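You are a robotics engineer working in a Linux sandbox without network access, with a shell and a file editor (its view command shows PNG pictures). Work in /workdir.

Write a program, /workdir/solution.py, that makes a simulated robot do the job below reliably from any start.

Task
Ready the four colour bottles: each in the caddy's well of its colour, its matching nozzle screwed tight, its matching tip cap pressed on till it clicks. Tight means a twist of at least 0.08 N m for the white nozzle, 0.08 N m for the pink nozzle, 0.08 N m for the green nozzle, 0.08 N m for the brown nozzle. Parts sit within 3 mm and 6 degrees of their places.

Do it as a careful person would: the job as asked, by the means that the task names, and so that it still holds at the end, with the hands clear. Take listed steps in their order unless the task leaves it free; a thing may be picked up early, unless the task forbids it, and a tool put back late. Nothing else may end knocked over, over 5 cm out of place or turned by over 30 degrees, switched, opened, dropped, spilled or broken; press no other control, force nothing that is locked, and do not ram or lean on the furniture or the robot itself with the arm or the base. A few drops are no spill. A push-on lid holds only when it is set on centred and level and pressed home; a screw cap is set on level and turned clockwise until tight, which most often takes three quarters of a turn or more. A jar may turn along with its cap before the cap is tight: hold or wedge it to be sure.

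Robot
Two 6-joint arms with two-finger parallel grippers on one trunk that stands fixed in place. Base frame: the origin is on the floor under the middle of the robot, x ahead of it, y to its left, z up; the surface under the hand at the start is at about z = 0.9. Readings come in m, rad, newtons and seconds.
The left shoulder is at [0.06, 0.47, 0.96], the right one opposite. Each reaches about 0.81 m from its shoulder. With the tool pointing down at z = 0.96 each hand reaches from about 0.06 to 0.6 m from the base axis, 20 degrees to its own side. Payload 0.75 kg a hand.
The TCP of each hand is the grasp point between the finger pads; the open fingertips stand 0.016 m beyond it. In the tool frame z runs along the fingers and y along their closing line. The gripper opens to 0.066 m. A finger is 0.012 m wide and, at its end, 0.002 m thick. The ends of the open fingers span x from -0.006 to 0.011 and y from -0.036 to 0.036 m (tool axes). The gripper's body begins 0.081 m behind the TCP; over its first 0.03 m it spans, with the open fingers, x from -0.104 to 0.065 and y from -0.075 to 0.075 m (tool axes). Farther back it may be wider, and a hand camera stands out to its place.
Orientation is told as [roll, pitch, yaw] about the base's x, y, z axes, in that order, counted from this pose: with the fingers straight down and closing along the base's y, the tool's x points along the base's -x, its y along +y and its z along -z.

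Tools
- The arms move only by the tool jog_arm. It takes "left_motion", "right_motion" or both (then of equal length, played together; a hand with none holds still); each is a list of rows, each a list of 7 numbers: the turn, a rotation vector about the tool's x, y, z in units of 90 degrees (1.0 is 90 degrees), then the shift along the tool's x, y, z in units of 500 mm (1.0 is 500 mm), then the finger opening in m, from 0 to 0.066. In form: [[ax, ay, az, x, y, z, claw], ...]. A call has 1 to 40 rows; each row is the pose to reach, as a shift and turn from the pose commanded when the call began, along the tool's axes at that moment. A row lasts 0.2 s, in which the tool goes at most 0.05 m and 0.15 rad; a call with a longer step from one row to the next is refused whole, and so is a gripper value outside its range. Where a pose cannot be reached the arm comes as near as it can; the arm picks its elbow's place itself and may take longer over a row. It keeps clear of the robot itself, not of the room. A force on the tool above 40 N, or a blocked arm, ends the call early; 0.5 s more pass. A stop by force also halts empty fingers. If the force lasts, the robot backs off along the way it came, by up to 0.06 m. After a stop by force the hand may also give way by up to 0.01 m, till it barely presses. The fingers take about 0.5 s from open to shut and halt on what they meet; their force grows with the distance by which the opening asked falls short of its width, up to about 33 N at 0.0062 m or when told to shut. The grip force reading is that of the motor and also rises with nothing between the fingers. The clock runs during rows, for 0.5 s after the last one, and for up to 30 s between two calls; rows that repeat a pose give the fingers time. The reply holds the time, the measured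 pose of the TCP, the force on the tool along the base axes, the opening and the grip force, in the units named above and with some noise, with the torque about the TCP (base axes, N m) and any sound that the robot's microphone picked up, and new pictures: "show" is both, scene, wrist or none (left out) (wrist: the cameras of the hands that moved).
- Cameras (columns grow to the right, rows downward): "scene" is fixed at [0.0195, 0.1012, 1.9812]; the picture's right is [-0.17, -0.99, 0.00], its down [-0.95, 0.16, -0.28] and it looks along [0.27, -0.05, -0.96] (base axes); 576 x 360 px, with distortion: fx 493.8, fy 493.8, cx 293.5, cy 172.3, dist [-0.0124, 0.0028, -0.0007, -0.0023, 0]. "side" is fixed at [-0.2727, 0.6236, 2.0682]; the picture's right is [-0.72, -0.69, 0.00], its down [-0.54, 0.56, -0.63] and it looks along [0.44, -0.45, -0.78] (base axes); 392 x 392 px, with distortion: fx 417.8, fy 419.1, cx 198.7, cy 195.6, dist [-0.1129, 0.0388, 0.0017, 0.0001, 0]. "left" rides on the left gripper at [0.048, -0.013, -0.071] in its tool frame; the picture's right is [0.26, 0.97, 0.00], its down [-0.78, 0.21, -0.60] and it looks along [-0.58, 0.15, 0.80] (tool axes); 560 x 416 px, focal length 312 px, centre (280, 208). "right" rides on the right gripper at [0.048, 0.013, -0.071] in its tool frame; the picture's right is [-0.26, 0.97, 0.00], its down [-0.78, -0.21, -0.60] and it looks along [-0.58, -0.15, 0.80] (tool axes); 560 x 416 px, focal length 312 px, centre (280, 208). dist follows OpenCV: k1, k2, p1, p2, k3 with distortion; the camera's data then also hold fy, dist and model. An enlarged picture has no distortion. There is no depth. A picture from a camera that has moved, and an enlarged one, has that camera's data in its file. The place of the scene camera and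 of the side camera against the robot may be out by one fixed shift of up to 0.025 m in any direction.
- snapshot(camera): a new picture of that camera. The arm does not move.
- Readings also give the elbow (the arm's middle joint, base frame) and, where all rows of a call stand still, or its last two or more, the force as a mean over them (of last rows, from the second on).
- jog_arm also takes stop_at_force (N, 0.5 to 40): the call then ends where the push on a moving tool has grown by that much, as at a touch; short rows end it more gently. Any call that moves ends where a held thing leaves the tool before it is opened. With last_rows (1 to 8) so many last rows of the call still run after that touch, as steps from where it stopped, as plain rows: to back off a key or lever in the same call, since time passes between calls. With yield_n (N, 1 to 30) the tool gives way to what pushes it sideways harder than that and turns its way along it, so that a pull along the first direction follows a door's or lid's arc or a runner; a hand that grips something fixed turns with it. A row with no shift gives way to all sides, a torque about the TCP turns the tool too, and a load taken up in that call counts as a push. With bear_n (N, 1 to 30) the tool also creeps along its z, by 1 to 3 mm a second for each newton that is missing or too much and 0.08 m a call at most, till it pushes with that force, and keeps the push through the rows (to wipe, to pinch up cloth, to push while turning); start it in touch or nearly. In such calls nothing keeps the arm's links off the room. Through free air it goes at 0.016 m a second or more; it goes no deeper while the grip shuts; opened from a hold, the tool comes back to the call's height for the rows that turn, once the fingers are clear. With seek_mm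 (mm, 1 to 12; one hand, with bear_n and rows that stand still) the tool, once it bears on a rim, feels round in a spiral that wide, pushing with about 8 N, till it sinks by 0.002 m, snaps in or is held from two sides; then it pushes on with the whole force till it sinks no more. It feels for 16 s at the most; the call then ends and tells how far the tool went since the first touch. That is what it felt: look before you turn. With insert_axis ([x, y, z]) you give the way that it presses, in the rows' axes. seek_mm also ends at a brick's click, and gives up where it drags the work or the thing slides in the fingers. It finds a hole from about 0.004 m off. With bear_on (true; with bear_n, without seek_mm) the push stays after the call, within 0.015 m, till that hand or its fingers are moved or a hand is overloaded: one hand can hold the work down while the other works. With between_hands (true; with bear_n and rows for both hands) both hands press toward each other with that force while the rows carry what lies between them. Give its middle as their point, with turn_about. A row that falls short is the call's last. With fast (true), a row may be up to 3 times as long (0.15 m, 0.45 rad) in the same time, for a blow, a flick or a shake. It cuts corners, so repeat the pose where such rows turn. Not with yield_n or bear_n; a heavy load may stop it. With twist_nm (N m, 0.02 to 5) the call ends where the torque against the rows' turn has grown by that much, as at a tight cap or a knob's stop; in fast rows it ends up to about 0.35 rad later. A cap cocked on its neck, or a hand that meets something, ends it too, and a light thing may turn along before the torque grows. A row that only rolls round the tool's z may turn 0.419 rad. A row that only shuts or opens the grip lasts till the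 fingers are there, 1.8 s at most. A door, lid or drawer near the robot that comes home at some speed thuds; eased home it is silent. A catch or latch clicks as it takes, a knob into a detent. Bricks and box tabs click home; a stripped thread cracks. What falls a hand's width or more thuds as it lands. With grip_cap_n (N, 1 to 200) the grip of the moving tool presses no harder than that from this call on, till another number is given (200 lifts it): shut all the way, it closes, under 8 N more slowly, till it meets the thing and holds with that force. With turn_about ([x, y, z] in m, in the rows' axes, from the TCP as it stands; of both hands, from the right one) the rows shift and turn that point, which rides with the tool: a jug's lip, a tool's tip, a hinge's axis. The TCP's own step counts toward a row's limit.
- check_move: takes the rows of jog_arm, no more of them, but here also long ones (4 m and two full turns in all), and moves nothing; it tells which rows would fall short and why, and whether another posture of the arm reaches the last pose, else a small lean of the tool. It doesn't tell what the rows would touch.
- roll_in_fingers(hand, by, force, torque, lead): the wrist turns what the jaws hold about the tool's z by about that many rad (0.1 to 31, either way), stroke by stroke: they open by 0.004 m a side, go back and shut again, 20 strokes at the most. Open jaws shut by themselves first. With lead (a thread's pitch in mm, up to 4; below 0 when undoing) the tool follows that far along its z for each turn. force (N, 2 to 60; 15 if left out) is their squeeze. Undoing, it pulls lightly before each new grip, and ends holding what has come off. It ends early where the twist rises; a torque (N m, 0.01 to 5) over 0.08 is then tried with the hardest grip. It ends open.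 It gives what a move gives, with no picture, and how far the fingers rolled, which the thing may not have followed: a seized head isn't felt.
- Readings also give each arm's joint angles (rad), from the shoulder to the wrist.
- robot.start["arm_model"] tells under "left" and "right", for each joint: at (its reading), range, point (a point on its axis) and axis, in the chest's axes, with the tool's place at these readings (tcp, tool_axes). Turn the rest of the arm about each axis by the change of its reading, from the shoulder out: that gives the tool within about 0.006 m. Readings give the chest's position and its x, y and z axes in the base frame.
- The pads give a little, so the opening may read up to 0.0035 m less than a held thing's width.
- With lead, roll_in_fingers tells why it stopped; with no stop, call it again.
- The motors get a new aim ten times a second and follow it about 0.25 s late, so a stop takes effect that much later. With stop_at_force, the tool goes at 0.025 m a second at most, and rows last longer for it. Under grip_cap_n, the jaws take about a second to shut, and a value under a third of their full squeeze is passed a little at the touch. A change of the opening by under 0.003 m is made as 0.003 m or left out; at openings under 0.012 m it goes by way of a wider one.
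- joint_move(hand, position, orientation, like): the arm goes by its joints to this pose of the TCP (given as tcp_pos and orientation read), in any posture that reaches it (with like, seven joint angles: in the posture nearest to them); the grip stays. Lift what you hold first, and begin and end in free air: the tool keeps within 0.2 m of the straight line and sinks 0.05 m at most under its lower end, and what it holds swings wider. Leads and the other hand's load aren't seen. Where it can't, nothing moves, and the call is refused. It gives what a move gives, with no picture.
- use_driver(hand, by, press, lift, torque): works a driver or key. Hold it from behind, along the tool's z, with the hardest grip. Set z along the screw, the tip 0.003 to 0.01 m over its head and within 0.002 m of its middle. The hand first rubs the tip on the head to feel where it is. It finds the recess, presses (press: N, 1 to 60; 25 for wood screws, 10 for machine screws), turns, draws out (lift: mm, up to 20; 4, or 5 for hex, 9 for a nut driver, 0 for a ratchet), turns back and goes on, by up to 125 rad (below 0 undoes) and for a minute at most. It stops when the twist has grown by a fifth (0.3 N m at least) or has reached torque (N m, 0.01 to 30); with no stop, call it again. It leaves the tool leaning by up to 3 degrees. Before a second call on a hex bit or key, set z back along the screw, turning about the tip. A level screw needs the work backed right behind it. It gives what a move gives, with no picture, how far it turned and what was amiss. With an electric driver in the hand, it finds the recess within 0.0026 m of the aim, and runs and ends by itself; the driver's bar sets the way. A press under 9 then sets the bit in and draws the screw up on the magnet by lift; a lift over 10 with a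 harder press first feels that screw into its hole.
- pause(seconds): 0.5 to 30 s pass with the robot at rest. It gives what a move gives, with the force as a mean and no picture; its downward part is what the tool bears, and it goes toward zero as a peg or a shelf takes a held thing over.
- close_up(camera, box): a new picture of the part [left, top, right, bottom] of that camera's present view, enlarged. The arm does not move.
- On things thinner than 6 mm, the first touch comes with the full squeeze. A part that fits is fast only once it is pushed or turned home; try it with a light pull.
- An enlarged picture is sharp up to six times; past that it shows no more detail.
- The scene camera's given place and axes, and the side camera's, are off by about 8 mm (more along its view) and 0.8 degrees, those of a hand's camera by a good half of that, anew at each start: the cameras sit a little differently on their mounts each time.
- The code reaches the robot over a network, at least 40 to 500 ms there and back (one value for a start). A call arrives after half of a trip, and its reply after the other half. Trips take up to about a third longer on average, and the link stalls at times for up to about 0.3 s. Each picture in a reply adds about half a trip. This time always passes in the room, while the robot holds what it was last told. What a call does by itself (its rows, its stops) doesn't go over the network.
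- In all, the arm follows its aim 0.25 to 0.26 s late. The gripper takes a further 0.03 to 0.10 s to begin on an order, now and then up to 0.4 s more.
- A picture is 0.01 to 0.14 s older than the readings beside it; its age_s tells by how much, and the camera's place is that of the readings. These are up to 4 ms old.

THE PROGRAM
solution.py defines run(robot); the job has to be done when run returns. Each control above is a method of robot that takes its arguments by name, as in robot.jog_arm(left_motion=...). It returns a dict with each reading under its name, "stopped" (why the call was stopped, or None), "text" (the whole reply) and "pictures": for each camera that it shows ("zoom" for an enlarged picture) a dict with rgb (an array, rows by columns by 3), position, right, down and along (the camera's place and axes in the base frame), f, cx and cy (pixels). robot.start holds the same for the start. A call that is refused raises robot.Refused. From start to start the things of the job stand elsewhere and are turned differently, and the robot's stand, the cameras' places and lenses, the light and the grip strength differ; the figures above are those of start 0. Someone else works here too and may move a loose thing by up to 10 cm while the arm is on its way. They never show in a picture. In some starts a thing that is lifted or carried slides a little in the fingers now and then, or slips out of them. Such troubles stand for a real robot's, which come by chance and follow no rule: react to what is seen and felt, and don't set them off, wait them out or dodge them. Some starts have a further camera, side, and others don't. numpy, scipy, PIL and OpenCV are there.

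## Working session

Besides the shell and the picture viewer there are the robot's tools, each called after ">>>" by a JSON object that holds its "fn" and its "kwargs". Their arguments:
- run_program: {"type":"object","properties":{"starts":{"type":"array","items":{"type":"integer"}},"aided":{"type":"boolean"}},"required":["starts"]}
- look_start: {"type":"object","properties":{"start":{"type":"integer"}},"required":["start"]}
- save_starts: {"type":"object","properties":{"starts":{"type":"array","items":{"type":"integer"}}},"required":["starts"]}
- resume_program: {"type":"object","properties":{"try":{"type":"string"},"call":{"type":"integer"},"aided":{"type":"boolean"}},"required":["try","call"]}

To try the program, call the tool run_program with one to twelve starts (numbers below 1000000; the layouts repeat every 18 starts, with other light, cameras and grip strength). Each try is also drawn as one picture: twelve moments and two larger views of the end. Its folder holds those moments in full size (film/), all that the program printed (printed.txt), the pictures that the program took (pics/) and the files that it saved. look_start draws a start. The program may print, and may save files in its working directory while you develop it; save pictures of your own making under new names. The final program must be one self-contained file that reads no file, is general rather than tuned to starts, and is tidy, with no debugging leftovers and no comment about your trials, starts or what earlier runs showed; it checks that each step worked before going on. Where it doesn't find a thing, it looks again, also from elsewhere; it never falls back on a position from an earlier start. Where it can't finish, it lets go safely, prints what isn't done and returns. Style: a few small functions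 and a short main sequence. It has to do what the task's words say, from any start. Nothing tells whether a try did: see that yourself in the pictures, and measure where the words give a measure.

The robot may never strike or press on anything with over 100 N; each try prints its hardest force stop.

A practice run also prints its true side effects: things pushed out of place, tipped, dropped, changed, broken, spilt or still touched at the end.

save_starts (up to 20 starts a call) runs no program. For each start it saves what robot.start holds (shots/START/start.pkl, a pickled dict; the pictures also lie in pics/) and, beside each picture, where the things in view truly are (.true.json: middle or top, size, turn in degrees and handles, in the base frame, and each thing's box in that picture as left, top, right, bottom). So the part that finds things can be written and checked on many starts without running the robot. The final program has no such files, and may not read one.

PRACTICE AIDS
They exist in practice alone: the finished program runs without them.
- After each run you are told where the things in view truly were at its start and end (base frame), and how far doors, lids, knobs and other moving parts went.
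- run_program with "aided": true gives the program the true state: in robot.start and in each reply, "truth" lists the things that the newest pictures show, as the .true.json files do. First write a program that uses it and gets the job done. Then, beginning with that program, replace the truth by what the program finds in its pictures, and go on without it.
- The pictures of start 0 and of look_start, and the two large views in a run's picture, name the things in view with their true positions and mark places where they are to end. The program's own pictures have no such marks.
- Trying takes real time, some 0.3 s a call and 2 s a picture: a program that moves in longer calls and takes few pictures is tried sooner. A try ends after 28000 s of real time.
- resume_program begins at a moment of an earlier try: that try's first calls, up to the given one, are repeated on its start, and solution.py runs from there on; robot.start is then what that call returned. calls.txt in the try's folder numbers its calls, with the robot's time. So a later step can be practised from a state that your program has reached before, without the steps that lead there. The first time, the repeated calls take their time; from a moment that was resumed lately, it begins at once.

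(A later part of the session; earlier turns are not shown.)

```bash
cd /workdir && cat src/b_views2.py
```

```text
# ---------------------------------------------------------------- bottles, nozzles and caps

class Shape:
    """A solid of revolution about z, made of convex pieces given as (height, radius) in mm.

    It can rest at the given tilts (degrees). A grip is (height, width, depth in the fingers, opening) in mm.
    Set loosely in its place, it overlaps its seat by sunk (mm).
    """

    def __init__(self, name, pieces, tilts=(0,), grips=(), sunk=0):
        ring = np.array([heading(a) for a in np.arange(40) * 9 * DEG])
        self.pieces = [np.vstack([ring * r + UP * z for z, r in piece]) / 1000 for piece in pieces]
        self.name, self.tilts, self.points = name, np.array(tilts) * DEG, np.vstack(self.pieces)
        self.radius, _, self.length = self.points.max(0)
        self.grips, self.sunk = np.array(grips) / 1000, sunk / 1000
        self.drums = np.array([(p[:, 2].min(), p[:, 2].max(), p[:, 0].max()) for p in self.pieces])

    def resting(self, spot, tilt, azimuth):
        """Its pose when it rests with its middle over the spot."""
        T = pose(turn(UP * azimuth) @ turn(Y * tilt))
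        return shifted(T, spot - np.r_[self.middle(T)[:2], self.foot(T)])

    def rests(self, spot):
        """All the ways in which it can rest on the spot."""
        return [self.resting(spot, tilt, azimuth) for tilt in self.tilts
                for azimuth in np.arange(0, 360, 10 if tilt else 360) * DEG]

    def foot(self, T):
        return apply(T, self.points)[:, 2].min()

    def distance(self, T, points):
        """How far the points lie outside it."""
        local = (points - T[:3, 3]) @ T[:3, :3]
        out, z = norm(local[:, :2], axis=1), local[:, 2]
        return np.min([np.maximum(out - r, np.maximum(low - z, z - high)) for low, high, r in self.drums], 0)

    def middle(self, T):
        return apply(T, UP * self.length / 2)

    def outline(self, view, T, count=160):
        """Points of the silhouette, their pixels and their outward normals."""
        flats = [view.project(apply(T, piece)).astype(np.float32) for piece in self.pieces]
        hulls = [cv2.convexHull(flat, returnPoints=False).ravel() for flat in flats]
        step = max(2.0, sum(cv2.arcLength(f[h], True) for f, h in zip(flats, hulls)) / count)
        found = []
        for k, (piece, flat, a) in enumerate(zip(self.pieces, flats, hulls)):
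            b = np.roll(a, -1)
            marks = np.r_[0, np.cumsum(norm(flat[b] - flat[a], axis=1))]
            at = np.arange(step / 2, marks[-1], step)
            edge = np.searchsorted(marks, at) - 1
            share = ((at - marks[edge]) / np.diff(marks)[edge])[:, None]
            points = piece[a[edge]] * (1 - share) + piece[b[edge]] * share
            pixels, clear = view.project(apply(T, points)), np.ones(len(at), bool)
            for other in (f[h] for j, (f, h) in enumerate(zip(flats, hulls)) if j != k):
                clear &= np.array([cv2.pointPolygonTest(other, p, True) < -1 for p in pixels.tolist()], bool)
            found.append((points[clear], pixels[clear], unit(flat[b] - flat[a])[edge][clear, ::-1] * [1, -1]))
        return [np.vstack(part) for part in zip(*found)]

    def hide(self, view, T):
        for piece in self.pieces:
            view.hide(apply(T, piece))


BOTTLE = Shape("bottle", [[(0, 19.4), (3, 22.5), (92.8, 22.5), (94.8, 21.5), (103.9, 10.1)],
                          [(103.9, 10.9), (117, 10.9), (119, 10.2)]],
               (0, 90), [(113, 21.8, 6.5, 34), (72, 45, 10, 60)], 30)
NOZZLE = Shape("nozzle", [[(0, 14.85), (0.3, 15), (15, 15), (15.7, 14.3)], [(15.7, 7.2), (33.7, 5.15)],
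                          [(33.7, 2.96), (42.7, 2.96), (44.8, 1.83)]],
               (0, 90, 114), [(9, 30, 6, 42), (9, 30, 5, 36)], 8.3)
CAP = Shape("tip cap", [[(0, 6.5), (16.3, 6.5), (17.3, 5.97), (19, 3)]],
            (0, 90), [(9.5, 13, 4.5, 22), (9.5, 13, 3, 18)], 9.8)

RESTING = (0.012, 0.012, 0.4, 0.01, 0.01, 0.003)
ASKEW = (0.2, 0.2, 0.4, 0.01, 0.01, 0.005)
GRIPPED = (0.01, 0.1, 0.01, 0.002, 0.0003, 0.002)


def fit_shape(shape, view, T, slack=RESTING, axes=np.eye(3), reaches=(0.004, 0.003, 0.002, 0.001, 0.0006, 0.0004)):
    """Let a shape's outline settle on a view; returns its pose and the share of the outline that fits.

    Slack tells how far it may turn about and shift along the given axes.
    """
    middle, step = pose(p=shape.middle(T)), np.zeros(6)
    pixel = norm(shape.middle(T) - view.T[:3, 3]) / view.f

    def moved(x):
        return middle @ pose(turn(axes @ x[:3]), axes @ x[3:]) @ inv(middle) @ T

    for reach in reaches:
        trace = Trace(view, *shape.outline(view, moved(step)), max(1.5, reach / pixel), 2)
        for _ in range(3):
            misses = np.array([trace.misses(moved(x)) * pixel for x in step + np.eye(7, 6, -1) * 1e-5])
            slopes = (misses[1:] - misses[0]) / 1e-5
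            weighted = slopes / (reach ** 2 / 4 + 4 * misses[0] ** 2)
            step -= np.linalg.solve(weighted @ slopes.T + np.diag(np.power(slack, -2.0)),
                                    weighted @ misses[0] + step / np.square(slack))
    good = abs(trace.misses(moved(step))) < max(0.7, 0.00025 / pixel)
    return moved(step), good.sum() / max(trace.shown, 30)


HUES = dict(pink=-18, brown=21, green=128, board=214)


def likeness(rgb, colour):
    """How much (0 to 1) pixels look like the colour."""
    light, a, b = np.moveaxis(tones(rgb), -1, 0)
    if colour == "white":
        return np.exp(-(a * a + b * b) / 0.03) * np.clip((light - 2.1) / 0.2, 0, 1)
    off = np.angle((a + 1j * b) * np.exp(-1j * HUES[colour] * DEG))
    return np.exp(-(off / 0.35) ** 2) * np.clip(np.hypot(a, b) / 0.15 - 0.8, 0, 1)


def colour_of(shape, view, T):
    """The colour that the shape's lower half shows toward the camera, or None."""
    side = unit(apply(inv(T), view.T[:3, 3]) * [1, 1, 0] + 1e-9) * shape.radius * 0.8
    points = [turn(UP * a) @ side + UP * h * shape.drums[0, 1]
              for a in np.linspace(-0.9, 0.9, 9) for h in np.linspace(0.12, 0.6, 9)]
    pixels = view.project(apply(T, points))
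    shown = sample(view.image, pixels)[view.sees(pixels)]
    shares = {c: likeness(shown, c).sum() / max(len(shown), 10) * (0.5 if c == "white" else 1) for c in COLOURS}
    return max(shares, key=shares.get) if max(shares.values()) > 0.2 else None


def lattice(span, step, across=X, along=Y):
    steps = np.arange(-(span // step), span // step + 1) * step
    return np.array([across * a + along * b for a in steps for b in steps])


def rough_poses(shape, view, poses, shifts):
    """The poses, each with its best shift, ranked by the contrast across their outlines."""
    ranked = []
    for T in poses:
        points, pixels, normals = shape.outline(view, T, 50)
        slides = view.project(shape.middle(T) + shifts) - view.project(shape.middle(T))
        across = normals * shape.radius / 8 * view.f / norm(shape.middle(T) - view.T[:3, 3])
        inner, outer = (pixels + slides[:, None] + side * across for side in (-1, 1))
        contrast = norm(sample(view.image, inner) - sample(view.image, outer), axis=-1)
        score = (np.sqrt(np.minimum(contrast / 50, 1)) * view.sees(inner) * view.sees(outer)).mean(1)
        ranked.append((score.max(), shifted(T, shifts[score.argmax()])))
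    return [T for score, T in sorted(ranked, key=lambda entry: -entry[0])]


def recognise(shape, view, poses, span, slack=RESTING, axes=np.eye(3), plane=(X, Y)):
    """Of these poses, shifted in a plane by up to span, the one that fits best, and the share that fits."""
    starts = []
    for T in rough_poses(shape, view, poses, lattice(span, shape.radius / 7, *plane)):
        if len(starts) < 6 and all(angle(T[:3, 2], other[:3, 2]) > 0.3 for other in starts):
            starts.append(T)
    reaches = np.geomspace(shape.radius / 4, 0.0004, 6)
    return max((fit_shape(shape, view, T, slack, axes, reaches) for T in starts), key=lambda fit: fit[1])
```

```bash
cd /workdir && cat src/c_arm.py src/e_maps.py
```

```text
# ---------------------------------------------------------------- an arm

OPEN = 0.066
FRICTION = np.array([0.003, 0.006, 0.006, 0, 0, 0])


class Arm:
    """One arm: its calibration, where its tool truly is, and its moves."""

    def __init__(self, robot, side):
        self.robot, self.side, self.sign = robot, side, 1 if side == "right" else -1
        self.shoulder = np.add(robot.start["chest position"], robot.start["arm_model"][side]["point"][1])
        self.signs = np.array([self.sign, 1, 1, self.sign, 1, self.sign])
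        look = unit([-0.5767, -0.1529 * self.sign, 0.8025])
        right = unit(np.cross([-0.7757, -0.2056 * self.sign, -0.5966], look))
        self.listed_mount = pose(np.stack([right, np.cross(look, right), look], 1),
                                 [0.04804, 0.01275 * self.sign, -0.0709])
        self.home = pose(leaning(0, 0), [0.27, -0.47 * self.sign, 1.17])
        self.mount, self.offsets, self.biases, self.gains = self.listed_mount, np.zeros(11), [], 1.0
        self.lead, self.trim, self.held, self.hold, self.heard = np.zeros(6), np.zeros(6), None, None, ""
        self.read(robot.start)
        self.opening = self.width
        self.relax()

    def read(self, reply):
        self.reply, value = reply, lambda name: np.array(reply[f"{self.side}_{name}"])
        self.joints = value("joint angles")[[0, 1, 3, 4, 5, 6]] * self.signs
        self.width, self.force, self.torque = float(value("gripper_width")), value("wrist_force"), value("ft_torque")
        self.heard += "".join(reply["text"].split("heard")[1:])
        self.reading = pose(Rotation.from_euler("xyz", value("orientation")).as_matrix() @ np.diag([-1, 1, -1]),
                            value("tcp_pos"))
        if self.side in reply.get("pictures", {}):
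            self.biases.append(between(self.reading, self.tool_of(reply["pictures"][self.side])))
        if self.biases:
            self.reading = nudged(self.reading, np.mean(self.biases, 0))

    def relax(self):
        """Take the command to be where the arm now hangs, as it is after a stop."""
        self.aim = forward(self.shoulder, self.joints - sag(self.shoulder, self.joints))

    def tool_of(self, picture):
        return camera_pose(picture) @ inv(self.listed_mount)

    def base(self, offsets):
        return pose(turn(np.r_[offsets[6:8], 0]), self.shoulder + offsets[8:]) @ pose(p=-self.shoulder)

    def corrected(self, reading, joints, offsets):
        """The true pose for a reading, given the errors of the six joints and of the arm's base."""
        return (self.base(offsets) @ forward(self.shoulder, joints + offsets[:6])
                @ inv(forward(self.shoulder, joints)) @ reading)

    @property
    def tool(self):
        return self.corrected(self.reading, self.joints, self.offsets)

    @property
    def posture(self):
        return self.joints + self.offsets[:6]

    def reach(self, T):
        return inverse(self.shoulder, inv(self.base(self.offsets)) @ T)

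    def tool_at(self, q):
        return self.base(self.offsets) @ forward(self.shoulder, q)

    def command(self, T, push=np.zeros(3)):
        """The joint angles to ask for so that the tool truly comes to T and pushes with a force."""
        q = self.reach(T)
        if q is None:
            raise Trouble(f"the {self.side} arm cannot reach {T[:3, 3].round(3)}")
        return q - self.offsets[:6] - sag(self.shoulder, q) + windup(self.shoulder, q, push) + self.trim

    def send(self, aims, **options):
        """Jog through commanded poses."""
        aims = [T for A, B in zip([self.aim] + aims, aims) for T in line(A, B, 0.045, 0.14)]
        for start in range(0, len(aims), 21):
            steps = [inv(self.aim) @ T for T in aims[start:start + 21]]
            rows = [[*rotvec(S[:3, :3]) / (90 * DEG), *S[:3, 3] / 0.5, self.opening] for S in steps]
            self.read(self.robot.jog_arm(**{self.side + "_motion": np.array(rows).tolist()}, **options))
            self.aim = self.aim @ steps[-1]
            if self.reply["stopped"]:
                self.relax()
                raise Trouble(f"the {self.side} arm was stopped: {self.reply['stopped']}")

    def follow(self, path, push=np.zeros(3), **options):
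        """Move through these true poses, leading each joint by its friction."""
        commands, aims = [self.command(self.tool)] + [self.command(T, push) for T in path], []
        for last, q in zip(commands, commands[1:]):
            self.lead = np.clip(self.lead + 4 * (q - last), -FRICTION, FRICTION)
            aims.append(forward(self.shoulder, q + self.lead))
        self.send(aims, **options)

    def glide(self, goal, step=0.02, **options):
        self.follow(line(self.tool, goal, step, 0.11), **options)

    def settle(self, goal, across=0.0007, height=0.0012, tries=7):
        """Work the joints past their friction till the tool rests at the goal."""
        trim = self.trim
        for _ in range(tries):
            miss = between(self.tool, goal)
            if norm(miss[3:5]) < across and abs(miss[5]) < height and norm(miss[:3]) < 0.015:
                return
            error = self.command(goal) - self.command(self.tool)
            off, turning = abs(error) > 0.001, np.sign(error) * self.lead < FRICTION / 2
            self.trim = self.trim + 0.7 * np.clip(error, -0.01, 0.01) * off * ~turning
            self.lead = np.where(off, np.sign(error) * FRICTION, self.lead)
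            self.send([forward(self.shoulder, self.command(goal) + self.lead)])
        self.trim = (trim + self.trim) / 2

    def grip(self, opening, **options):
        self.opening = opening
        self.send([self.aim] * 2, **options)

    def view(self, picture):
        tool = self.corrected(self.tool_of(picture), self.joints, self.offsets)
        view = View(picture, tool @ self.mount, self.gains)
        hide_fingers(view, tool, self.width)
        view.arm, view.reading, view.joints = self, self.tool_of(picture), self.joints
        return view

    def look(self):
        return self.view(self.robot.snapshot(camera=self.side)["pictures"][self.side])

    def zoom(self, points):
        """An enlarged picture of where these points lie."""
        lens = self.robot.start["pictures"][self.side]
        pixels, size = View(lens, self.tool @ self.mount).project(points), np.array(np.shape(lens["rgb"])[1::-1])
        low, high = np.clip(pixels.min(0), 0, size), np.clip(pixels.max(0), 0, size)
        half = size / 2 * np.clip(((high - low + 30) / size).max(), 1 / 5, 1)
        middle = np.clip((low + high) / 2, half, size - half)
        box = np.r_[middle - half, middle + half].round().astype(int).tolist()
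        return self.view(self.robot.close_up(camera=self.side, box=box)["pictures"]["zoom"])

    def vantages(self, eye, target):
        """Tool poses, handiest first, that put the camera at eye with the target clear of the fingers."""
        ray = frame(self.mount[:3, :3] @ [0, -0.15, 1], self.mount[:3, 3])
        poses = [frame(np.subtract(target, eye), eye) @ pose(turn(UP * spin)) @ inv(ray)
                 for spin in np.arange(0, 360, 15) * DEG]
        return sorted((T for T in poses if leeway(self.reach(T)) > 0.15),
                      key=lambda T: norm(self.reach(T)[3:] - self.joints[3:]) + abs(self.reach(T)[3]))


# ---------------------------------------------------------------- maps of the table

CELL, BOARD = 0.002, 0.008
GRID = np.stack(np.meshgrid(np.arange(0.14, 0.8, CELL), np.arange(-0.8, 0.66, CELL), [0], indexing="ij"), -1)[:, :, 0]


def cells(points):
    """The indices of the map cells under these points."""
    index = np.round((np.asarray(points) - GRID[0, 0])[..., :2] / CELL).astype(int)
    return tuple(np.clip(index, 0, np.subtract(GRID.shape[:2], 1)).T)


def disc(radius):
    return cv2.getStructuringElement(cv2.MORPH_ELLIPSE, (2 * round(radius / CELL) + 1,) * 2)


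def blurred(layer, radius):
    return cv2.GaussianBlur(layer, (0, 0), radius / CELL)


def overlay(views, measure, height, spread=0.0, quantile=0.5):
    """A measure of the pictures laid on the level plane at this height, as the views agree on it."""
    layers = []
    for view in views:
        pixels = view.project(GRID + UP * height)
        seen = sample(cv2.erode(view.free, np.ones((7, 7))), pixels) > 0.99
        layer = cv2.dilate(sample(measure(view.image).astype(np.float32), pixels) * seen, disc(spread))
        layers.append(np.where(seen, layer, np.nan))
    rank = np.round((np.isfinite(layers).sum(0) - 1) * quantile - 0.01).astype(int)
    return np.nan_to_num(np.take_along_axis(np.sort(layers, 0), rank[None], 0)[0])


def edginess(image):
    return np.hypot(*np.gradient(cv2.GaussianBlur(tones(image)[..., 0], (0, 0), 1.5)))


def map_boards(views):
    """Where the blue boards lie."""
    blue = overlay(views, lambda image: likeness(image, "board"), TABLE + BOARD, quantile=0.7) > 0.4
    blue = cv2.morphologyEx(blue.astype(np.uint8), cv2.MORPH_OPEN, disc(0.006))
    boards = np.zeros_like(blue)
    for contour in cv2.findContours(blue, cv2.RETR_EXTERNAL, cv2.CHAIN_APPROX_SIMPLE)[0]:
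        box = cv2.minAreaRect(contour)
        if 0.12 < min(box[1]) * CELL and max(box[1]) * CELL < 0.26:
            cv2.fillConvexPoly(boards, cv2.boxPoints(box).round().astype(np.int32), 1)
    return boards


def map_clutter(views, known):
    """Where other things stand: whatever shows edges in most views outside the known region, and all behind it."""
    busy = (overlay(views, edginess, TABLE, 0.012, 0.35) > 0.011) & ~known
    busy = cv2.morphologyEx(busy.astype(np.uint8), cv2.MORPH_OPEN, disc(0.012))
    return np.maximum.accumulate(cv2.erode(busy, disc(0.008)), 0)


def likely_spots(views, shape, colour, boards, region):
    """The places in a region that look most like a thing of this size and colour, best first."""
    height, size = TABLE + min(shape.radius, 0.016), shape.radius
    layer = overlay(views, lambda image: likeness(image, colour), height)
    busy = np.minimum(overlay(views, edginess, height, size / 2) / 0.015, 1) * (1 - cv2.dilate(boards, disc(0.01)))
    if colour == "white":
        layer *= np.maximum(cv2.erode(boards, disc(0.004)), 0.5 * busy)
    layer, busy = blurred(layer, size * 0.6), blurred(busy, size * 0.6)
    ring = [(heading(a)[:2] * (size * 2 + 0.012) / CELL).round().astype(int) for a in np.arange(12) * 30 * DEG]
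    score = layer - np.sort([np.roll(layer + 0.3 * busy, step, (0, 1)) for step in ring], 0)[7]
    score[~region] = -1
    while score.max() > 0.03:
        spot = GRID.reshape(-1, 3)[score.argmax()]
        score[norm(GRID - spot, axis=-1) < size * 2] = -1
        yield spot
```

```bash
cd /workdir && cat src/f_scene.py
```

```text
# ---------------------------------------------------------------- what is where

def slab(front, back, counts):
    """Points that fill the solid between two rectangles, each (x0, x1, y0, y1, z) in mm."""
    layers = [np.add(front, np.subtract(back, front) * t ** 1.6) for t in np.linspace(0, 1, counts[2])]
    return np.array([(x, y, z) for x0, x1, y0, y1, z in layers
                     for x in np.linspace(x0, x1, counts[0]) for y in np.linspace(y0, y1, counts[1])]) / 1000


FINGER = np.vstack([slab((-2, 7.8, 0, 2.3, 16.3), (-16, 19, 5, 25, -37), (3, 2, 8)),
                    slab((-24, 28, 6, 26, -48), (-30, 22, 7, 28, -68), (3, 2, 2))])
PALM = np.vstack([slab((-27, 24, -75, 75, -78), (-27, 24, -75, 75, -105), (4, 9, 2)),
                  slab((40, 65, -26, 26, -74), (40, 65, -26, 26, -97), (2, 4, 2)),
                  slab((-106, -70, -24, 24, -86), (-112, -40, -24, 24, -128), (4, 4, 3)),
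                  slab((-30, 24, -24, 24, -125), (-35, 35, -35, 35, -230), (3, 3, 5))])
CADDY_BOX = np.array(list(itertools.product((-0.5, 0.5), (-0.5, 0.5), (-1, 0)))) * CADDY_SIZE


def bulk(arm, q, opening):
    """Points on the hand and forearm in this posture, and the room that each of them wants."""
    T, elbow, wrist = forward(arm.shoulder, q, links=True)
    hand = np.vstack([FINGER + Y * opening / 2, (FINGER + Y * opening / 2) * [1, -1, 1], PALM])
    points = np.vstack([apply(T, hand), np.linspace(wrist, elbow, 6)])
    return apply(arm.base(arm.offsets), points), np.r_[np.minimum((FINGER_END[2] - hand[:, 2]) / 12, 0.008), [0.05] * 6]


class Part:
    """A bottle, nozzle or tip cap; its pose is None while it is not known."""

    def __init__(self, shape, colour, seat):
        self.shape, self.colour, self.seat = shape, colour, seat
        self.T, self.last_seen, self.seated, self.done = None, None, False, False

    def __str__(self):
        return f"{self.colour} {self.shape.name}"

    @property
    def middle(self):
        return self.shape.middle(self.T)

    def lose(self):
        self.T, self.last_seen, self.seated, self.done = None, self.middle, False, False


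class Scene:
    """The arms, the caddy, the parts, and maps of everything else."""

    def __init__(self, robot):
        self.arms = [Arm(robot, "right"), Arm(robot, "left")]
        self.caddy, self.parts = None, {}
        self.boards = np.zeros(GRID.shape[:2], np.uint8)
        self.clutter = np.ones(GRID.shape[:2]), np.zeros(GRID.shape[:2])
        for colour in COLOURS:
            seat = None
            for shape in (BOTTLE, NOZZLE, CAP):
                seat = self.parts[shape, colour] = Part(shape, colour, seat)

    @property
    def front(self):
        """An x from which on there is table."""
        return GRID[self.boards > 0][:, 0].min() if self.boards.any() else self.caddy[0, 3] - 0.1

    def known(self, but=None):
        return [part for part in self.parts.values() if part.T is not None and part is not but]

    def other(self, arm):
        return self.arms[self.arms[0] is arm]

    def by_distance(self, point):
        return sorted(self.arms, key=lambda arm: norm(arm.shoulder - point))

    def floor(self, points):
        return TABLE + BOARD * self.boards[cells(points)]

    def place_of(self, part):
        """The pose at which a part is to be set down."""
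        if part.seat is None:
            return pose(p=apply(self.caddy, WELLS[part.colour] - UP * part.shape.sunk))
        return pose(p=apply(part.seat.T, UP * (part.seat.shape.length - part.shape.sunk)))

    def room(self, points, wanted, but=None):
        """The least gap, beyond what is wanted, between these points and the things around.

        Overlaps count for little with things whose bounds are only guessed or that would harmlessly roll aside.
        """
        side, top = (layer[cells(points)] for layer in self.clutter)
        soft = [(np.maximum(side, points[:, 2] - top) - wanted).min()]
        hard = [(points[:, 2] + 0.0005 - self.floor(points) - wanted).min() * 4]
        if self.caddy is not None:
            local = apply(inv(self.caddy), points) + UP * CADDY_SIZE[2] / 2
            hard.append(((abs(local) - CADDY_SIZE / 2).max(1) - wanted).min())
        for part in self.known(but):
            near = norm(points - part.T[:3, 3], axis=1) < part.shape.length + wanted + 0.04
            if near.any():
                gap = (part.shape.distance(part.T, points[near]) - wanted[near]).min()
                (hard if part.seated or part.shape is BOTTLE else soft).append(gap)
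        return min(*hard, max(min(soft), 0.0028 * np.tanh(min(soft) / 0.01)))

    def mask(self, view, part):
        """Hide in a view what stands in front of a part."""
        eye = view.T[:3, 3]
        for other in self.known(part):
            if other is not part.seat and (other.seat is part and other.seated
                                           or norm(other.middle - eye) < norm(part.middle - eye)):
                other.shape.hide(view, other.T)
        if part.shape is BOTTLE and part.seated:
            view.hide(apply(part.T, BOTTLE.pieces[0].clip(None, [1, 1, BOTTLE.sunk + 0.004])))
        return view


# ---------------------------------------------------------------- planning

BACK_OFF = 0.045


def backed(tool, by=BACK_OFF):
    return tool @ pose(p=-UP * by)


def spun(T, spin):
    return T @ pose(turn(UP * spin))


class Hold:
    """A way to hold a shape: the fingers close across its axis and lean away from that axis."""

    def __init__(self, grip, lean, roll, rank=0):
        height, self.width, depth, self.opening = grip
        self.H = inv(pose(leaning(0, lean, roll), UP * height) @ pose(p=UP * depth - FINGER_END))
        self.lean, self.cost = lean, 0.5 * lean + 2.5 * rank


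def holds(shape):
    return [Hold(grip, lean * DEG, roll, rank) for rank, grip in enumerate(shape.grips)
            for lean in range(0, 121, 15) for roll in (0, np.pi)]


def effort(scene, arm, tools, opening, part):
    """What it costs to work at these tool poses: much near things and limits, endless where it cannot be done."""
    postures = [arm.reach(T) for T in tools]
    slack = min(map(leeway, postures))
    room = min(scene.room(*bulk(arm, q, opening), part) for q in postures[:2]) if slack > 0.04 else -1
    if room < -0.003:
        return np.inf
    return 6 * np.exp(-room / 0.003) + 2 * np.exp(-slack / 0.15) + 0.15 * abs(postures[0][3])


def best_way(scene, arm, part, T, hold, H=None):
    """The cheapest tool pose at which the arm has the part, at pose T, in this hold; and its cost."""
    tools = [spun(T, spin) @ inv(hold.H if H is None else H) for spin in np.arange(0, 360, 15) * DEG]
    ways = [(effort(scene, arm, [G, backed(G), shifted(G, UP * (part.shape.sunk + 0.015))], hold.opening, part), G)
            for G in tools if G[2, 2] < 0.1]
    return min(ways, key=lambda way: way[0], default=(np.inf, None))


def costs(scene, part, T, choices):
    """The cost of each (arm, hold) that works for the part at pose T."""
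    ways = {(arm, hold): best_way(scene, arm, part, T, hold)[0] + hold.cost for arm, hold in choices}
    return {choice: cost for choice, cost in ways.items() if cost < np.inf}


def best_move(start, end):
    return min(((start[choice] + end[choice], choice) for choice in start if choice in end),
               key=lambda move: move[0], default=(np.inf, None))


def free_spots(scene, part):
    """Level places with much room around them, for both arms and near the part."""
    spots = GRID[::10, ::10].reshape(-1, 3) + UP * TABLE
    spots = spots[(spots[:, 0] > scene.front + 0.02) & (abs(spots[:, 1]) < 0.55) & (spots[:, 0] < 0.55)]
    ring = np.array([heading(a) for a in np.arange(8) * 45 * DEG]) * (part.shape.length / 4 + 0.015)
    spots = [p + UP * (scene.floor(p) - TABLE) for p in spots if np.ptp(scene.floor(p + ring)) == 0]
    rooms = [scene.room(p + UP * np.array([[0.02], [0.1]]), np.zeros(2), part) for p in spots]
    chosen = []
    for span in (lambda p: max(norm(p - arm.shoulder) for arm in scene.arms), lambda p: norm(p - part.middle) / 2):
        ranked = sorted((span(p) - 1.5 * min(room, 0.07), k) for k, (p, room) in enumerate(zip(spots, rooms))
                        if room > part.shape.radius + 0.02)
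        count = len(chosen) + 3
        for _, k in ranked:
            if len(chosen) < count and all(norm(spots[k] - p) > 0.05 for p in chosen):
                chosen.append(spots[k])
    return chosen


def plan(scene, part):
    """The next move for a part: the arm, the hold, and a resting pose if it cannot go straight to its place."""
    choices = list(itertools.product(scene.arms, holds(part.shape)))
    start, end = costs(scene, part, part.T, choices), costs(scene, part, scene.place_of(part), choices)
    cost, choice = best_move(start, end)
    best, spots = (cost, choice, None), free_spots(scene, part) if cost > 7 else []
    for tilt in part.shape.tilts[:1 if part.shape is BOTTLE else 2]:
        for spot, azimuth in itertools.product(spots, np.arange(0, 360, 45 if tilt else 360) * DEG):
            if best[0] > 12 or not tilt:
                rest = part.shape.resting(spot, tilt, azimuth)
                cost, choice = best_move(start, costs(scene, part, rest, start))
                if cost + 3 < best[0]:
                    cost += 2 + best_move(costs(scene, part, rest, end), end)[0]
                    best = min(best, (cost, choice, rest), key=lambda move: move[0])
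    if best[1] is None:
        raise Trouble(f"there is no way to move the {part}")
    return *best[1], best[2]


def route(arm, start, end, height):
    """Postures from start to end, by the joints, with the shoulder raising the tool to this height on the way."""
    def raised(q):
        p = arm.tool_at(q)[:3, 3]
        return np.maximum(q - np.eye(6)[1] * max(height - p[2], 0) / max(norm((p - arm.shoulder)[:2]), 0.2), LOWEST)

    corners, path = [start, raised(start), raised(end), end], []
    for a, b in zip(corners, corners[1:]):
        count = int(norm((b - a) * [0.55, 0.55, 0.45, 0.3, 0.33, 0.27]) / 0.032 + 0.99)
        path += [*np.linspace(a, b, count + 1)[1:], b] if count else []
    return path or [end]


def travel(scene, arm, goal, opening=None):
    """Take the hand, and what it holds, to a pose by the lowest route that stays clear of everything."""
    if norm(scene.other(arm).tool[:3, 3] - scene.other(arm).home[:3, 3]) > 0.05 and goal is not arm.home:
        travel(scene, scene.other(arm), scene.other(arm).home)
    start, end, routes = arm.posture, arm.reach(goal), []
    if leeway(end) < 0:
        raise Trouble(f"the {arm.side} arm cannot reach {goal[:3, 3].round(3)}")
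    arm.opening = arm.opening if opening is None else opening

    def spare(q):
        points, wanted = bulk(arm, q, max(arm.width, arm.opening))
        if arm.held:
            load = apply(arm.tool_at(q) @ arm.hold, arm.held.shape.points[::4])
            points, wanted = np.vstack([points, load]), np.r_[wanted, np.zeros(len(load))]
        along = min(norm(arm.tool_at(q)[:3, 3] - T[:3, 3]) for T in (arm.tool, goal))
        return scene.room(points, wanted + min(along / 4, 0.025), arm.held)

    enough = min(spare(start), spare(end), 0) - 0.002
    for height in (0, 0.98, 1.04, 1.1, 1.16, 1.22, 1.28, 1.34):
        path = route(arm, start, end, height)
        routes.append((min(map(spare, path)), path))
        if routes[-1][0] > enough:
            break
    arm.follow([arm.tool_at(q) for q in max(routes, key=lambda entry: entry[0])[1]])
    if norm(between(arm.tool, goal)[3:]) > 0.03:
        raise Trouble(f"the {arm.side} arm did not get to {goal[:3, 3].round(3)}")
```

```bash
cd /workdir && cat src/g_calib.py src/h_job.py dev/head.py dev/m1.py
```

```text
# ---------------------------------------------------------------- calibration

def aim(scene, arm, eye, target):
    """Bring a hand's camera, with the fingers open, to look at the target from about this place."""
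    inward = unit((arm.shoulder - eye) * [1, 1, 0]) + UP / 3
    for step in np.arange(0, 0.3, 0.02):
        for T in arm.vantages(eye + inward * step, target):
            if scene.room(*bulk(arm, arm.reach(T), OPEN)) > 0.005:
                return travel(scene, arm, T, OPEN)
    raise Trouble(f"the {arm.side} hand cannot look at {np.round(target, 2)}")


def measure_mount(scene, arm):
    """Find the camera's true place on the hand from pictures of the fingers at two openings."""
    fits = []
    for shift in (0, 0.08, 0.16):
        travel(scene, arm, shifted(arm.home, (X + UP / 2) * shift))
        shots = []
        for opening in (0.036, OPEN):
            arm.grip(opening, show="wrist")
            shots.append((View(arm.reply["pictures"][arm.side], np.eye(4)), arm.width))
        fits.append(fit_mount(arm.listed_mount, shots[::-1]))
        if fits[-1][1] > 0.85:
            break
    arm.mount = arm.fingers_mount = max(fits, key=lambda fit: fit[1])[0]


def adjust(arms, traces, caddy):
    """Fit the joint offsets, the mounts and the caddy's place to all edges seen.

    Returns the caddy's pose and how far (pixels) each trace still misses.
    """
    def unpack(x):
        return ([a.offsets + x[3 + 17 * k:14 + 17 * k] for k, a in enumerate(arms)],
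                [nudged(a.mount, x[14 + 17 * k:20 + 17 * k]) for k, a in enumerate(arms)],
                nudged(caddy, np.r_[0, 0, x[:3], 0]))

    def misses(x):
        offsets, mounts, place = unpack(x)
        sides = [arms.index(t.view.arm) for t in traces]
        return [t.misses(place, arms[k].corrected(t.view.reading, t.view.joints, offsets[k]) @ mounts[k])
                for t, k in zip(traces, sides)]

    def residuals(x):
        drift = [between(a.fingers_mount, m) * np.repeat([3000, 15000], 3) for a, m in zip(arms, unpack(x)[1])]
        loose = [o * [120, 240, 240, 40, 40, 40, 500, 500, 1000, 1000, 1000] for o in unpack(x)[0]]
        return np.concatenate(misses(x) + drift + loose + [x[:3] * 20])

    x = least_squares(residuals, np.zeros(3 + 17 * len(arms)), x_scale=0.01, max_nfev=6).x
    (offsets, mounts, place), errors = unpack(x), [np.sqrt(np.mean(m ** 2)) for m in misses(x)]
    for arm, o, m in zip(arms, offsets, mounts):
        arm.offsets, arm.mount = o, m
    return place, errors


def find_caddy(scene):
    """Look for the caddy over the whole middle of the table, from one side after the other."""
    for x, y, arm in ((0.3, -0.1, 0), (0.3, 0.1, 1), (0.36, -0.2, 0), (0.36, 0.2, 1), (0.22, -0.02, 0)):
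        aim(scene, scene.arms[arm], np.array([x, y, 1.3]), [x + 0.08, y / 3, TABLE])
        view = scene.arms[arm].look()
        trace, scene.caddy = trace_caddy(view, search_caddy(view, (0.4, y / 3), 0.24, np.arange(0, 360, 6) * DEG))
        if trace:
            return
    raise Trouble("the caddy was not found")


def caddy_traces(scene, arm):
    """Look at the caddy with the wrist in many postures, and give the edges seen each time."""
    for off, tilt, roll, height in ((-10, 10, 0, 0.22), (25, 20, 0, 0.26), (-35, 25, 60, 0.25), (20, 30, 140, 0.22),
                                    (-20, 45, 150, 0.26), (10, 20, -70, 0.28), (-25, 30, -130, 0.26)):
        target = scene.caddy[:3, 3] - 0.03 * arm.sign * Y
        R = leaning(azimuth_of(target - arm.shoulder) + arm.sign * off * DEG, tilt * DEG, arm.sign * roll * DEG)
        ray = R @ arm.mount[:3, :3] @ unit([0, -0.22, 1])
        T = pose(R, target + ray * height / ray[2] - R @ arm.mount[:3, 3])
        poses = [shifted(T, step * unit((arm.shoulder - T[:3, 3]) * [1, 1, 0])) for step in np.arange(0, 0.3, 0.01)]
        for T in [T for T in poses if leeway(arm.reach(T)) > 0.1 and T[0, 3] < target[0]][:1]:
            travel(scene, arm, T)
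            view, yaws = arm.look(), azimuth_of(scene.caddy[:3, 0]) + np.arange(-9, 10, 3) * DEG
            trace = trace_caddy(view, search_caddy(view, scene.caddy[:3, 3], 0.07, yaws))[0]
            if trace:
                yield trace


def calibrate(scene):
    """Work out where the tools and cameras truly are, relative to the caddy."""
    for arm in scene.arms:
        measure_mount(scene, arm)
    for _ in range(3):
        find_caddy(scene)
        traces, errors = [], [np.inf]
        for trace in itertools.chain(*(caddy_traces(scene, arm) for arm in scene.arms)):
            traces.append(trace)
            scene.caddy, errors = adjust(scene.arms, traces, scene.caddy)
        views = [[t.view for t in traces if t.view.arm is arm] for arm in scene.arms]
        if max(errors) < 2.5 and min(map(len, views)) > 3:
            for arm, own in zip(scene.arms, views):
                arm.gains = grey_gains(own)
            return
        for arm in scene.arms:
            arm.offsets, arm.mount = np.zeros(11), arm.fingers_mount
    raise Trouble("the views of the caddy do not agree")


# ---------------------------------------------------------------- finding the parts

SURVEY = dict(right=[(0.25, 0.08, 0.33, -0.02), (0.26, 0.25, 0.35, 0.2), (0.44, 0.2, 0.5, 0.16),
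                     (0.5, 0.34, 0.55, 0.32), (0.55, 0.47, 0.58, 0.47), (0.5, 0.62, 0.54, 0.62),
                     (0.3, 0.6, 0.36, 0.58), (0.33, 0.42, 0.38, 0.4)],
              left=[(0.25, 0.08, 0.33, 0), (0.42, 0.16, 0.48, 0.14), (0.5, 0.36, 0.5, 0.34),
                    (0.25, 0.44, 0.38, 0.38), (0.22, 0.25, 0.38, 0.25)])


def survey(scene, shift=0.0):
    """Take pictures of the whole table; each entry of SURVEY is where a camera stands and where it looks."""
    views = []
    for arm in scene.arms:
        for x, y, to_x, to_y in SURVEY[arm.side]:
            aim(scene, arm, np.array([x - shift, (shift - y) * arm.sign, 1.31]), [to_x, -to_y * arm.sign, TABLE])
            views.append(arm.look())
            views[-1].hide(apply(scene.caddy, CADDY_BOX))
    return views


def inspect(scene, shape, spot):
    """Look closely at a spot; if a part of this shape is there, note its pose."""
    spot, arm = spot * [1, 1, 0] + UP * scene.floor(spot), scene.by_distance(spot)[0]
    aim(scene, arm, spot + UP * (0.27 + shape.length / 3) + unit((arm.shoulder - spot) * [1, 1, 0]) * 0.12, spot)
    view = arm.zoom(spot + UP * shape.length / 2 + np.r_[np.eye(3), -np.eye(3)] * (shape.length / 2 + 0.02))
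    T, share = recognise(shape, view, shape.rests(spot), shape.radius + 0.008)
    part = scene.parts.get((shape, colour_of(shape, view, T)))
    if share > 0.62 and part and part.T is None:
        part.T = T


def search(scene, views, part):
    """Inspect the places that look most like a part in these views, until it is found."""
    for view, other in itertools.product(views, scene.known()):
        other.shape.hide(view, other.T)
    near = np.min([norm(GRID - arm.shoulder * [1, 1, 0], axis=-1) for arm in scene.arms], 0) < 0.68
    spots = likely_spots(views, part.shape, part.colour, scene.boards, near & (GRID[..., 0] > scene.front - 0.07))
    for spot in itertools.islice(spots, 5):
        if part.T is None:
            inspect(scene, part.shape, spot)


def take_stock(scene):
    """Map the boards, find the parts, and mark whatever else stands about as to be kept clear of."""
    views = survey(scene)
    scene.boards = map_boards(views)
    for shape, colour in itertools.product((BOTTLE, NOZZLE, CAP), COLOURS[::-1]):
        search(scene, views, scene.parts[shape, colour])
    for view, part in itertools.product(views, scene.known()):
        part.shape.hide(view, part.T)
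    from_caddy = norm(np.maximum(abs(apply(inv(scene.caddy), GRID)) - CADDY_SIZE / 2, 0)[..., :2], axis=-1)
    clutter = map_clutter(views, (cv2.dilate(scene.boards, disc(0.02)) > 0) | (from_caddy < 0.015)
                          | (GRID[..., 0] < scene.front + 0.05))
    scene.clutter = (cv2.distanceTransform(1 - clutter, cv2.DIST_L2, 5) * CELL,
                     TABLE + np.clip(1.5 * (from_caddy - 0.02), 0, 0.28))


def find(scene, part):
    """Make sure that a part's pose is known, looking again if it was lost."""
    if part.T is None and part.last_seen is not None:
        inspect(scene, part.shape, part.last_seen)
    for shift in (0, 0.05):
        if part.T is None:
            search(scene, survey(scene, shift), part)
    if part.T is None:
        raise Trouble(f"the {part} was not found")


def observe(scene, arm, part, slack=RESTING):
    """Correct a part's pose from an enlarged picture; False if it is not seen where it should be."""
    view = scene.mask(arm.zoom(apply(part.T, part.shape.points)), part)
    T, share = fit_shape(part.shape, view, part.T, slack)
    if share > 0.6:
        part.T = T
    return share > 0.6


def check_hold(scene, arm):
    """See how the held part sits in the fingers."""
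    part, axes = arm.held, arm.tool[:3, :3]
    part.T = arm.tool @ arm.hold
    view = arm.zoom(apply(part.T, part.shape.points))
    T, share = fit_shape(part.shape, view, part.T, GRIPPED, axes)
    if share < 0.7:
        poses = [arm.tool @ pose(turn(Y * a)) @ arm.hold for a in np.arange(-60, 61, 6) * DEG]
        T, share = max((T, share), recognise(part.shape, view, poses, 0.012, GRIPPED, axes, axes.T[::2]),
                       key=lambda fit: fit[1])
    if share < 0.5:
        raise Trouble(f"the {part} is not seen in the fingers")
    part.T, arm.hold = T, inv(arm.tool) @ T


# ---------------------------------------------------------------- moving a part

def close_in(arm, tool):
    """Move straight along the fingers to a pose, having settled just short of it."""
    arm.glide(backed(tool, 0.014))
    arm.settle(backed(tool, 0.014))
    arm.glide(tool, 0.006)
    arm.settle(tool, tries=2)


def let_go(arm, opening):
    """Open the fingers and draw them back."""
    arm.grip(opening)
    arm.held = None
    arm.glide(backed(arm.tool), 0.012)


def pick(scene, arm, part, hold):
    """Take a part, after a last look at it, and lift it."""
    planned, tool = part.T, best_way(scene, arm, part, part.T, hold)[1]
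    travel(scene, arm, backed(tool), hold.opening)
    if not observe(scene, arm, part):
        part.lose()
        raise Trouble(f"the {part} is no longer where it was")
    close_in(arm, part.T @ inv(planned) @ tool)
    arm.grip(0)
    if abs(arm.width + 0.001 - hold.width) > 0.003:
        let_go(arm, hold.opening)
        part.lose()
        raise Trouble(f"the fingers missed the {part}")
    arm.held, arm.hold, part.seated = part, hold.H, False
    arm.glide(shifted(arm.tool, UP * 0.03), 0.01)
    check_hold(scene, arm)


def carrying(arm, goal):
    """The tool pose, turned as little as can be, that puts the held part at the goal."""
    R = turn(np.cross((arm.tool @ arm.hold)[:3, 2], goal[:3, 2])) @ arm.tool[:3, :3]
    return pose(R, goal[:3, 3] - R @ arm.hold[:3, 3])


def hover(scene, arm, hold, goal, height):
    """Carry the held part to a height above the goal, and see how it then sits in the fingers."""
    tool = best_way(scene, arm, arm.held, goal, hold, arm.hold)[1]
    if tool is None:
        raise Trouble(f"the {arm.held} cannot be set down as it is held")
    travel(scene, arm, shifted(tool, UP * height))
    check_hold(scene, arm)


def lower(arm, goal, sunk):
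    """Lower the held part to the goal, straight over the last stretch; returns how far above it it stays."""
    tool = carrying(arm, goal)
    arm.glide(shifted(tool, UP * (sunk + 0.004)), 0.008)
    arm.settle(shifted(tool, UP * (sunk + 0.004)))
    arm.follow(line(shifted(tool, UP * (sunk + 0.004)), shifted(tool, -UP * 0.002), 0.003, 0.1))
    arm.held.T = arm.tool @ arm.hold
    return arm.held.T[2, 3] - goal[2, 3]


def set_down(scene, arm, hold, rest):
    """Set the held part down on the table for a new hold."""
    hover(scene, arm, hold, rest, 0.015)
    lower(arm, rest, 0)
    arm.held.T = rest
    let_go(arm, hold.opening)


def set_in(scene, arm, hold):
    """Set the held part into its place, and keep hold of it."""
    part = arm.held
    for _ in range(3):
        hover(scene, arm, hold, scene.place_of(part), part.shape.sunk + 0.016)
        if part.seat:
            observe(scene, arm, part.seat)
        if lower(arm, scene.place_of(part), part.shape.sunk) < 0.004:
            part.T, part.seated = scene.place_of(part), True
            return
        arm.glide(shifted(arm.tool, UP * 0.02))
    raise Trouble(f"the {part} does not go into its place")


def bring(scene, part):
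    """Take a part to its place, by way of the table if need be; returns the arm that has it there, and its hold."""
    for _ in range(4):
        find(scene, part)
        arm, hold, rest = plan(scene, part)
        pick(scene, arm, part, hold)
        if rest is None:
            set_in(scene, arm, hold)
            return arm, hold
        set_down(scene, arm, hold, rest)
    raise Trouble(f"the {part} cannot be brought to its place")


def seat(scene, part):
    """Bring a part to its place, let go of it, and see that it stays there."""
    arm, hold = bring(scene, part)
    let_go(arm, hold.opening)
    observe(scene, arm, part)


# ---------------------------------------------------------------- screwing and pressing

PITCH, THREAD, TIGHT = 0.003, 540 * DEG, 0.08


def longest_stroke(scene, part):
    """The arm and the hold that turn a nozzle farthest in one go, and the spins that it passes, clockwise."""
    strokes = []
    for arm, hold in itertools.product(scene.arms, [hold for hold in holds(NOZZLE) if hold.lean < 0.8]):
        spins, run, last = -np.arange(56) * 10 * DEG, [], None
        for spin in spins:
            tool = spun(part.T, spin) @ inv(hold.H)
            cost, q = effort(scene, arm, [tool, backed(tool)], hold.opening, part), arm.reach(tool)
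            run = [] if cost > 4 else (run[-18:] if run and abs(q - last).max() < 0.4 else []) + [(spin, cost)]
            last = q
            if len(run) > 2:
                worth = len(run) - 14 * hold.lean - 2 * np.mean([cost for spin, cost in run])
                strokes.append((worth, arm, hold, [spin for spin, cost in run]))
    if not strokes:
        raise Trouble(f"the {part} cannot be turned from any side")
    return max(strokes, key=lambda stroke: stroke[0])[1:]


def screw(scene, part):
    """Turn a nozzle clockwise till it is tight, pressing the bottle into its well so that it cannot turn along."""
    arm, hold, spins = longest_stroke(scene, part)
    travel(scene, arm, backed(spun(part.T, spins[0]) @ inv(hold.H)), hold.opening)
    observe(scene, arm, part)
    start, turned, twists = pose(p=part.T[:3, 3]), 0, []
    push = -UP * 14 + scene.caddy[:3, 0] * 3
    close_in(arm, spun(start, spins[0]) @ inv(hold.H))
    while turned < THREAD + 200 * DEG:
        sinks = [min(turned + spins[0] - spin, THREAD) * PITCH / (2 * np.pi) for spin in spins]
        tools = [spun(shifted(start, -UP * sink), spin) @ inv(hold.H) for spin, sink in zip(spins, sinks)]
        arm.settle(tools[0], 0.001, tries=3)
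        arm.grip(0)
        arm.follow(tools[:1] + tools + tools[-1:] * 2, push)
        twists.append(arm.torque[2])
        turned += spins[0] - spins[-1]
        arm.follow(tools[-1:] * 2)
        arm.grip(hold.opening)
        arm.follow([pose(T[:3, :3], T[:3, 3] + UP * (sink - sinks[-1])) for T, sink in zip(tools, sinks)][::-1])
    let_go(arm, hold.opening)
    part.T = shifted(start, -UP * THREAD * PITCH / (2 * np.pi))
    observe(scene, arm, part)


def press(arm, forces):
    """Push straight down, harder and harder, till a click is heard."""
    tool, arm.heard = arm.tool, ""
    for force in forces:
        arm.follow([tool] * 3, -UP * force)
        if "snap" in arm.heard or arm.tool[2, 3] < tool[2, 3] - 0.005:
            break
    arm.follow([arm.tool] * 2)
    return "snap" in arm.heard


def ready_bottle(scene, part):
    seat(scene, part)


def ready_nozzle(scene, part):
    if not part.seated:
        seat(scene, part)
    screw(scene, part)


def ready_cap(scene, part):
    arm, hold = bring(scene, part)
    clicked = press(arm, (8, 14, 20, 26, 32))
    let_go(arm, hold.opening)
    observe(scene, arm, part)
    if not clicked:
        raise Trouble(f"the {part} did not click")


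import pickle, time, os, sys, traceback, functools
np.set_printoptions(precision=3, suppress=True, linewidth=220)
D = dict(n=0, calls=0, t=0., truth={}, depth=0, scene=None, draw=True)
def log(*a):
    with open('log.txt', 'a') as f: print('%4d %5.0f' % (D['calls'], D['t']), '  ' * D['depth'], *a, file=f)
def extra(r):
    return ' | '.join(l for l in r['text'].split('\n') if not l.startswith(('left_', 'right_', 'chest', 't:', 'left joints', 'right joints', 'left joint', 'right joint')))
class Spy:
    def __init__(s, robot):
        s.robot, s.start, s.Refused = robot, dict(robot.start), robot.Refused; s.note(robot.start); D['extra'] = 0
        if 'left' not in robot.start.get('pictures', {}) or 'right' not in robot.start['pictures']:
            s.start['pictures'] = {side: robot.snapshot(camera=side)['pictures'][side] for side in ('left', 'right')}; D['extra'] = 2
    def note(s, r):
        D['t'] = r.get('t', D['t'])
        for t in r.get('truth', []): D['truth'][t['name'].replace('squeeze ', '')] = t
    def __getattr__(s, name):
        def call(**k):
            r = getattr(s.robot, name)(**k); D['calls'] += 1; s.note(r)
            if r['stopped'] or 'heard' in r['text']: log('!!', name, r['stopped'], extra(r)[:250])
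            return r
        return call
def mm(v): return np.round(np.asarray(v) * 1e3, 1)
def tru(part):
    t = D['truth'].get(str(part))
    return '' if t is None or part.T is None else 'est-truth %s z%.4f tilt %s/%.0f' % (mm(part.middle - t['centre']), t['centre'][2], t['tilt'], angle(part.T[:3, 2], UP) / DEG)
def draw(view, items, name):
    im = np.clip(view.image, 0, 255).astype(np.uint8)[..., ::-1].copy()
    im[view.free < 1] = im[view.free < 1] // 4 * 3 + np.array([60, 0, 0], np.uint8)
    for shape, T in items:
        for q in np.clip(shape.outline(view, T)[1], -9, 2000): cv2.circle(im, (int(q[0] * 4) - 2, int(q[1] * 4) - 2), 4, (0, 255, 255), -1, cv2.LINE_AA, 2)
    cv2.imwrite('d%04d_%s.jpg' % (D['calls'], name), im[::-1, ::-1])
def pack(v): return dict(rgb=np.clip(v.image, 0, 255).astype(np.uint8), f=v.f, cx=v.centre[0], cy=v.centre[1], T=v.T, free=v.free.astype(np.uint8))
def wrap(name, before=None, after=None):
    f = globals()[name]
    def g(*a, **k):
        c = before(*a, **k) if before else None
        D['depth'] += 1
        try: r = f(*a, **k)
        finally: D['depth'] -= 1
        if after: after(r, c, *a, **k)
        return r
    globals()[name] = g
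def _fit(r, c, shape, view, T, *a, **k):
    if len(a) < 3: D['fit'] = (shape, view, T, r, a)
def _rec(r, c, shape, view, poses, *a, **k): D['fit'] = (shape, view, poses[len(poses) // 2], r, a[1:])
def fitlog(tag, part=None):
    shape, view, T, (T2, q), a = D['fit']; draw(view, [(shape, T2)], tag.replace(' ', '_'))
    pickle.dump((shape.name, pack(view), T, T2, q, a), open('f%04d.pkl' % D['calls'], 'wb'))
    log(tag, 'share %.2f' % q, 'moved', mm(shape.middle(T2) - shape.middle(T)), '%.1fdeg' % (angle(T[:3, 2], T2[:3, 2]) / DEG), tru(part) if part else '')
def st(arm, tag):
    log(tag, arm.side, 'p', mm(arm.tool[:3, 3]), 'F', arm.force, 'M', arm.torque, 'w %.1f' % (arm.width * 1e3))
wrap('fit_shape', after=_fit); wrap('recognise', after=_rec)
wrap('inspect', after=lambda r, c, sc, shape, spot: fitlog('inspect %s %s' % (shape.name, colour_of(shape, D['fit'][1], D['fit'][3][0])), sc.parts.get((shape, colour_of(shape, D['fit'][1], D['fit'][3][0])))))
wrap('observe', after=lambda r, c, sc, arm, part, *a: fitlog('observe %s' % part, part))
wrap('check_hold', after=lambda r, c, sc, arm: fitlog('hold %s' % arm.held, arm.held))
wrap('adjust', after=lambda r, c, *a: D.update(cal=np.round(r[1], 1)))
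wrap('fit_mount', after=lambda r, c, *a: log('mount %.2f' % r[1]))
wrap('calibrate', after=lambda r, c, sc: log('calibrated', D['cal'], sc.caddy[:3, 3], D['truth'].get('colour caddy', {}).get('centre'), [a.gains for a in sc.arms]))
wrap('plan', after=lambda r, c, sc, part: log('plan', part, r[0].side, 'lean %.0f' % (r[1].lean / DEG), 'roll', int(r[1].H[1, 1] < 0) , None if r[2] is None else r[2][:3, 2:].T.ravel()))
wrap('lower', after=lambda r, c, arm, *a: st(arm, 'lowered %.1f' % (r * 1e3)))
wrap('close_in', after=lambda r, c, arm, tool: st(arm, 'closed in %s' % mm(between(tool, arm.tool)[3:])))
wrap('longest_stroke', after=lambda r, c, *a: log('stroke', r[0].side, 'lean %.0f' % (r[1].lean / DEG), round((r[2][0] - r[2][-1]) / DEG)))
wrap('press', after=lambda r, c, arm, *a: st(arm, 'pressed %s' % r))
_follow = Arm.follow
def follow(self, path, push=np.zeros(3), **o):
    _follow(self, path, push, **o)
    if norm(push): st(self, 'push %s off %s %s' % (push.round(0), mm(between(path[-1], self.tool)[3:]), (between(path[-1], self.tool)[:3] / DEG).round(1)))
Arm.follow = follow
def save(scene, name):
    pickle.dump((scene.caddy, scene.boards, scene.clutter, None, {str(p): {k: v for k, v in p.__dict__.items() if k not in ('shape', 'seat')} for p in scene.parts.values()},
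                 [{k: v for k, v in a.__dict__.items() if k in ('mount', 'offsets', 'biases', 'aim', 'opening', 'lead', 'fingers_mount', 'trim', 'gains')} for a in scene.arms], D['calls']), open(name, 'wb'))
def restore(scene, name):
    scene.caddy, scene.boards, scene.clutter, _, P, A, D['calls'] = pickle.load(open(name, 'rb'))
    D['calls'] += D['extra']
    for p in scene.parts.values(): p.__dict__.update(P[str(p)])
    for a, d in zip(scene.arms, A): a.__dict__.update(d); a.read(a.robot.start)
def mark(scene, tag=''):
    save(scene, 's%04d.pkl' % D['calls']); log('== saved', tag)
def run(robot):
    scene = Scene(Spy(robot))
    try:
        calibrate(scene); mark(scene)
        take_stock(scene); mark(scene)
        cv2.imwrite('clutter.png', np.dstack([scene.boards * 255, (scene.clutter[0] == 0) * (scene.clutter[1] - .8) * 600, scene.boards * 0]).astype(np.uint8)[::-1, ::-1])
        for shape, step in ((BOTTLE, ready_bottle), (NOZZLE, ready_nozzle), (CAP, ready_cap)):
            for colour in COLOURS[::-1]:
                step(scene, scene.parts[shape, colour]); mark(scene, colour + shape.name)
    except Exception:
        log(traceback.format_exc()); print('failed at', D['calls'])
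```

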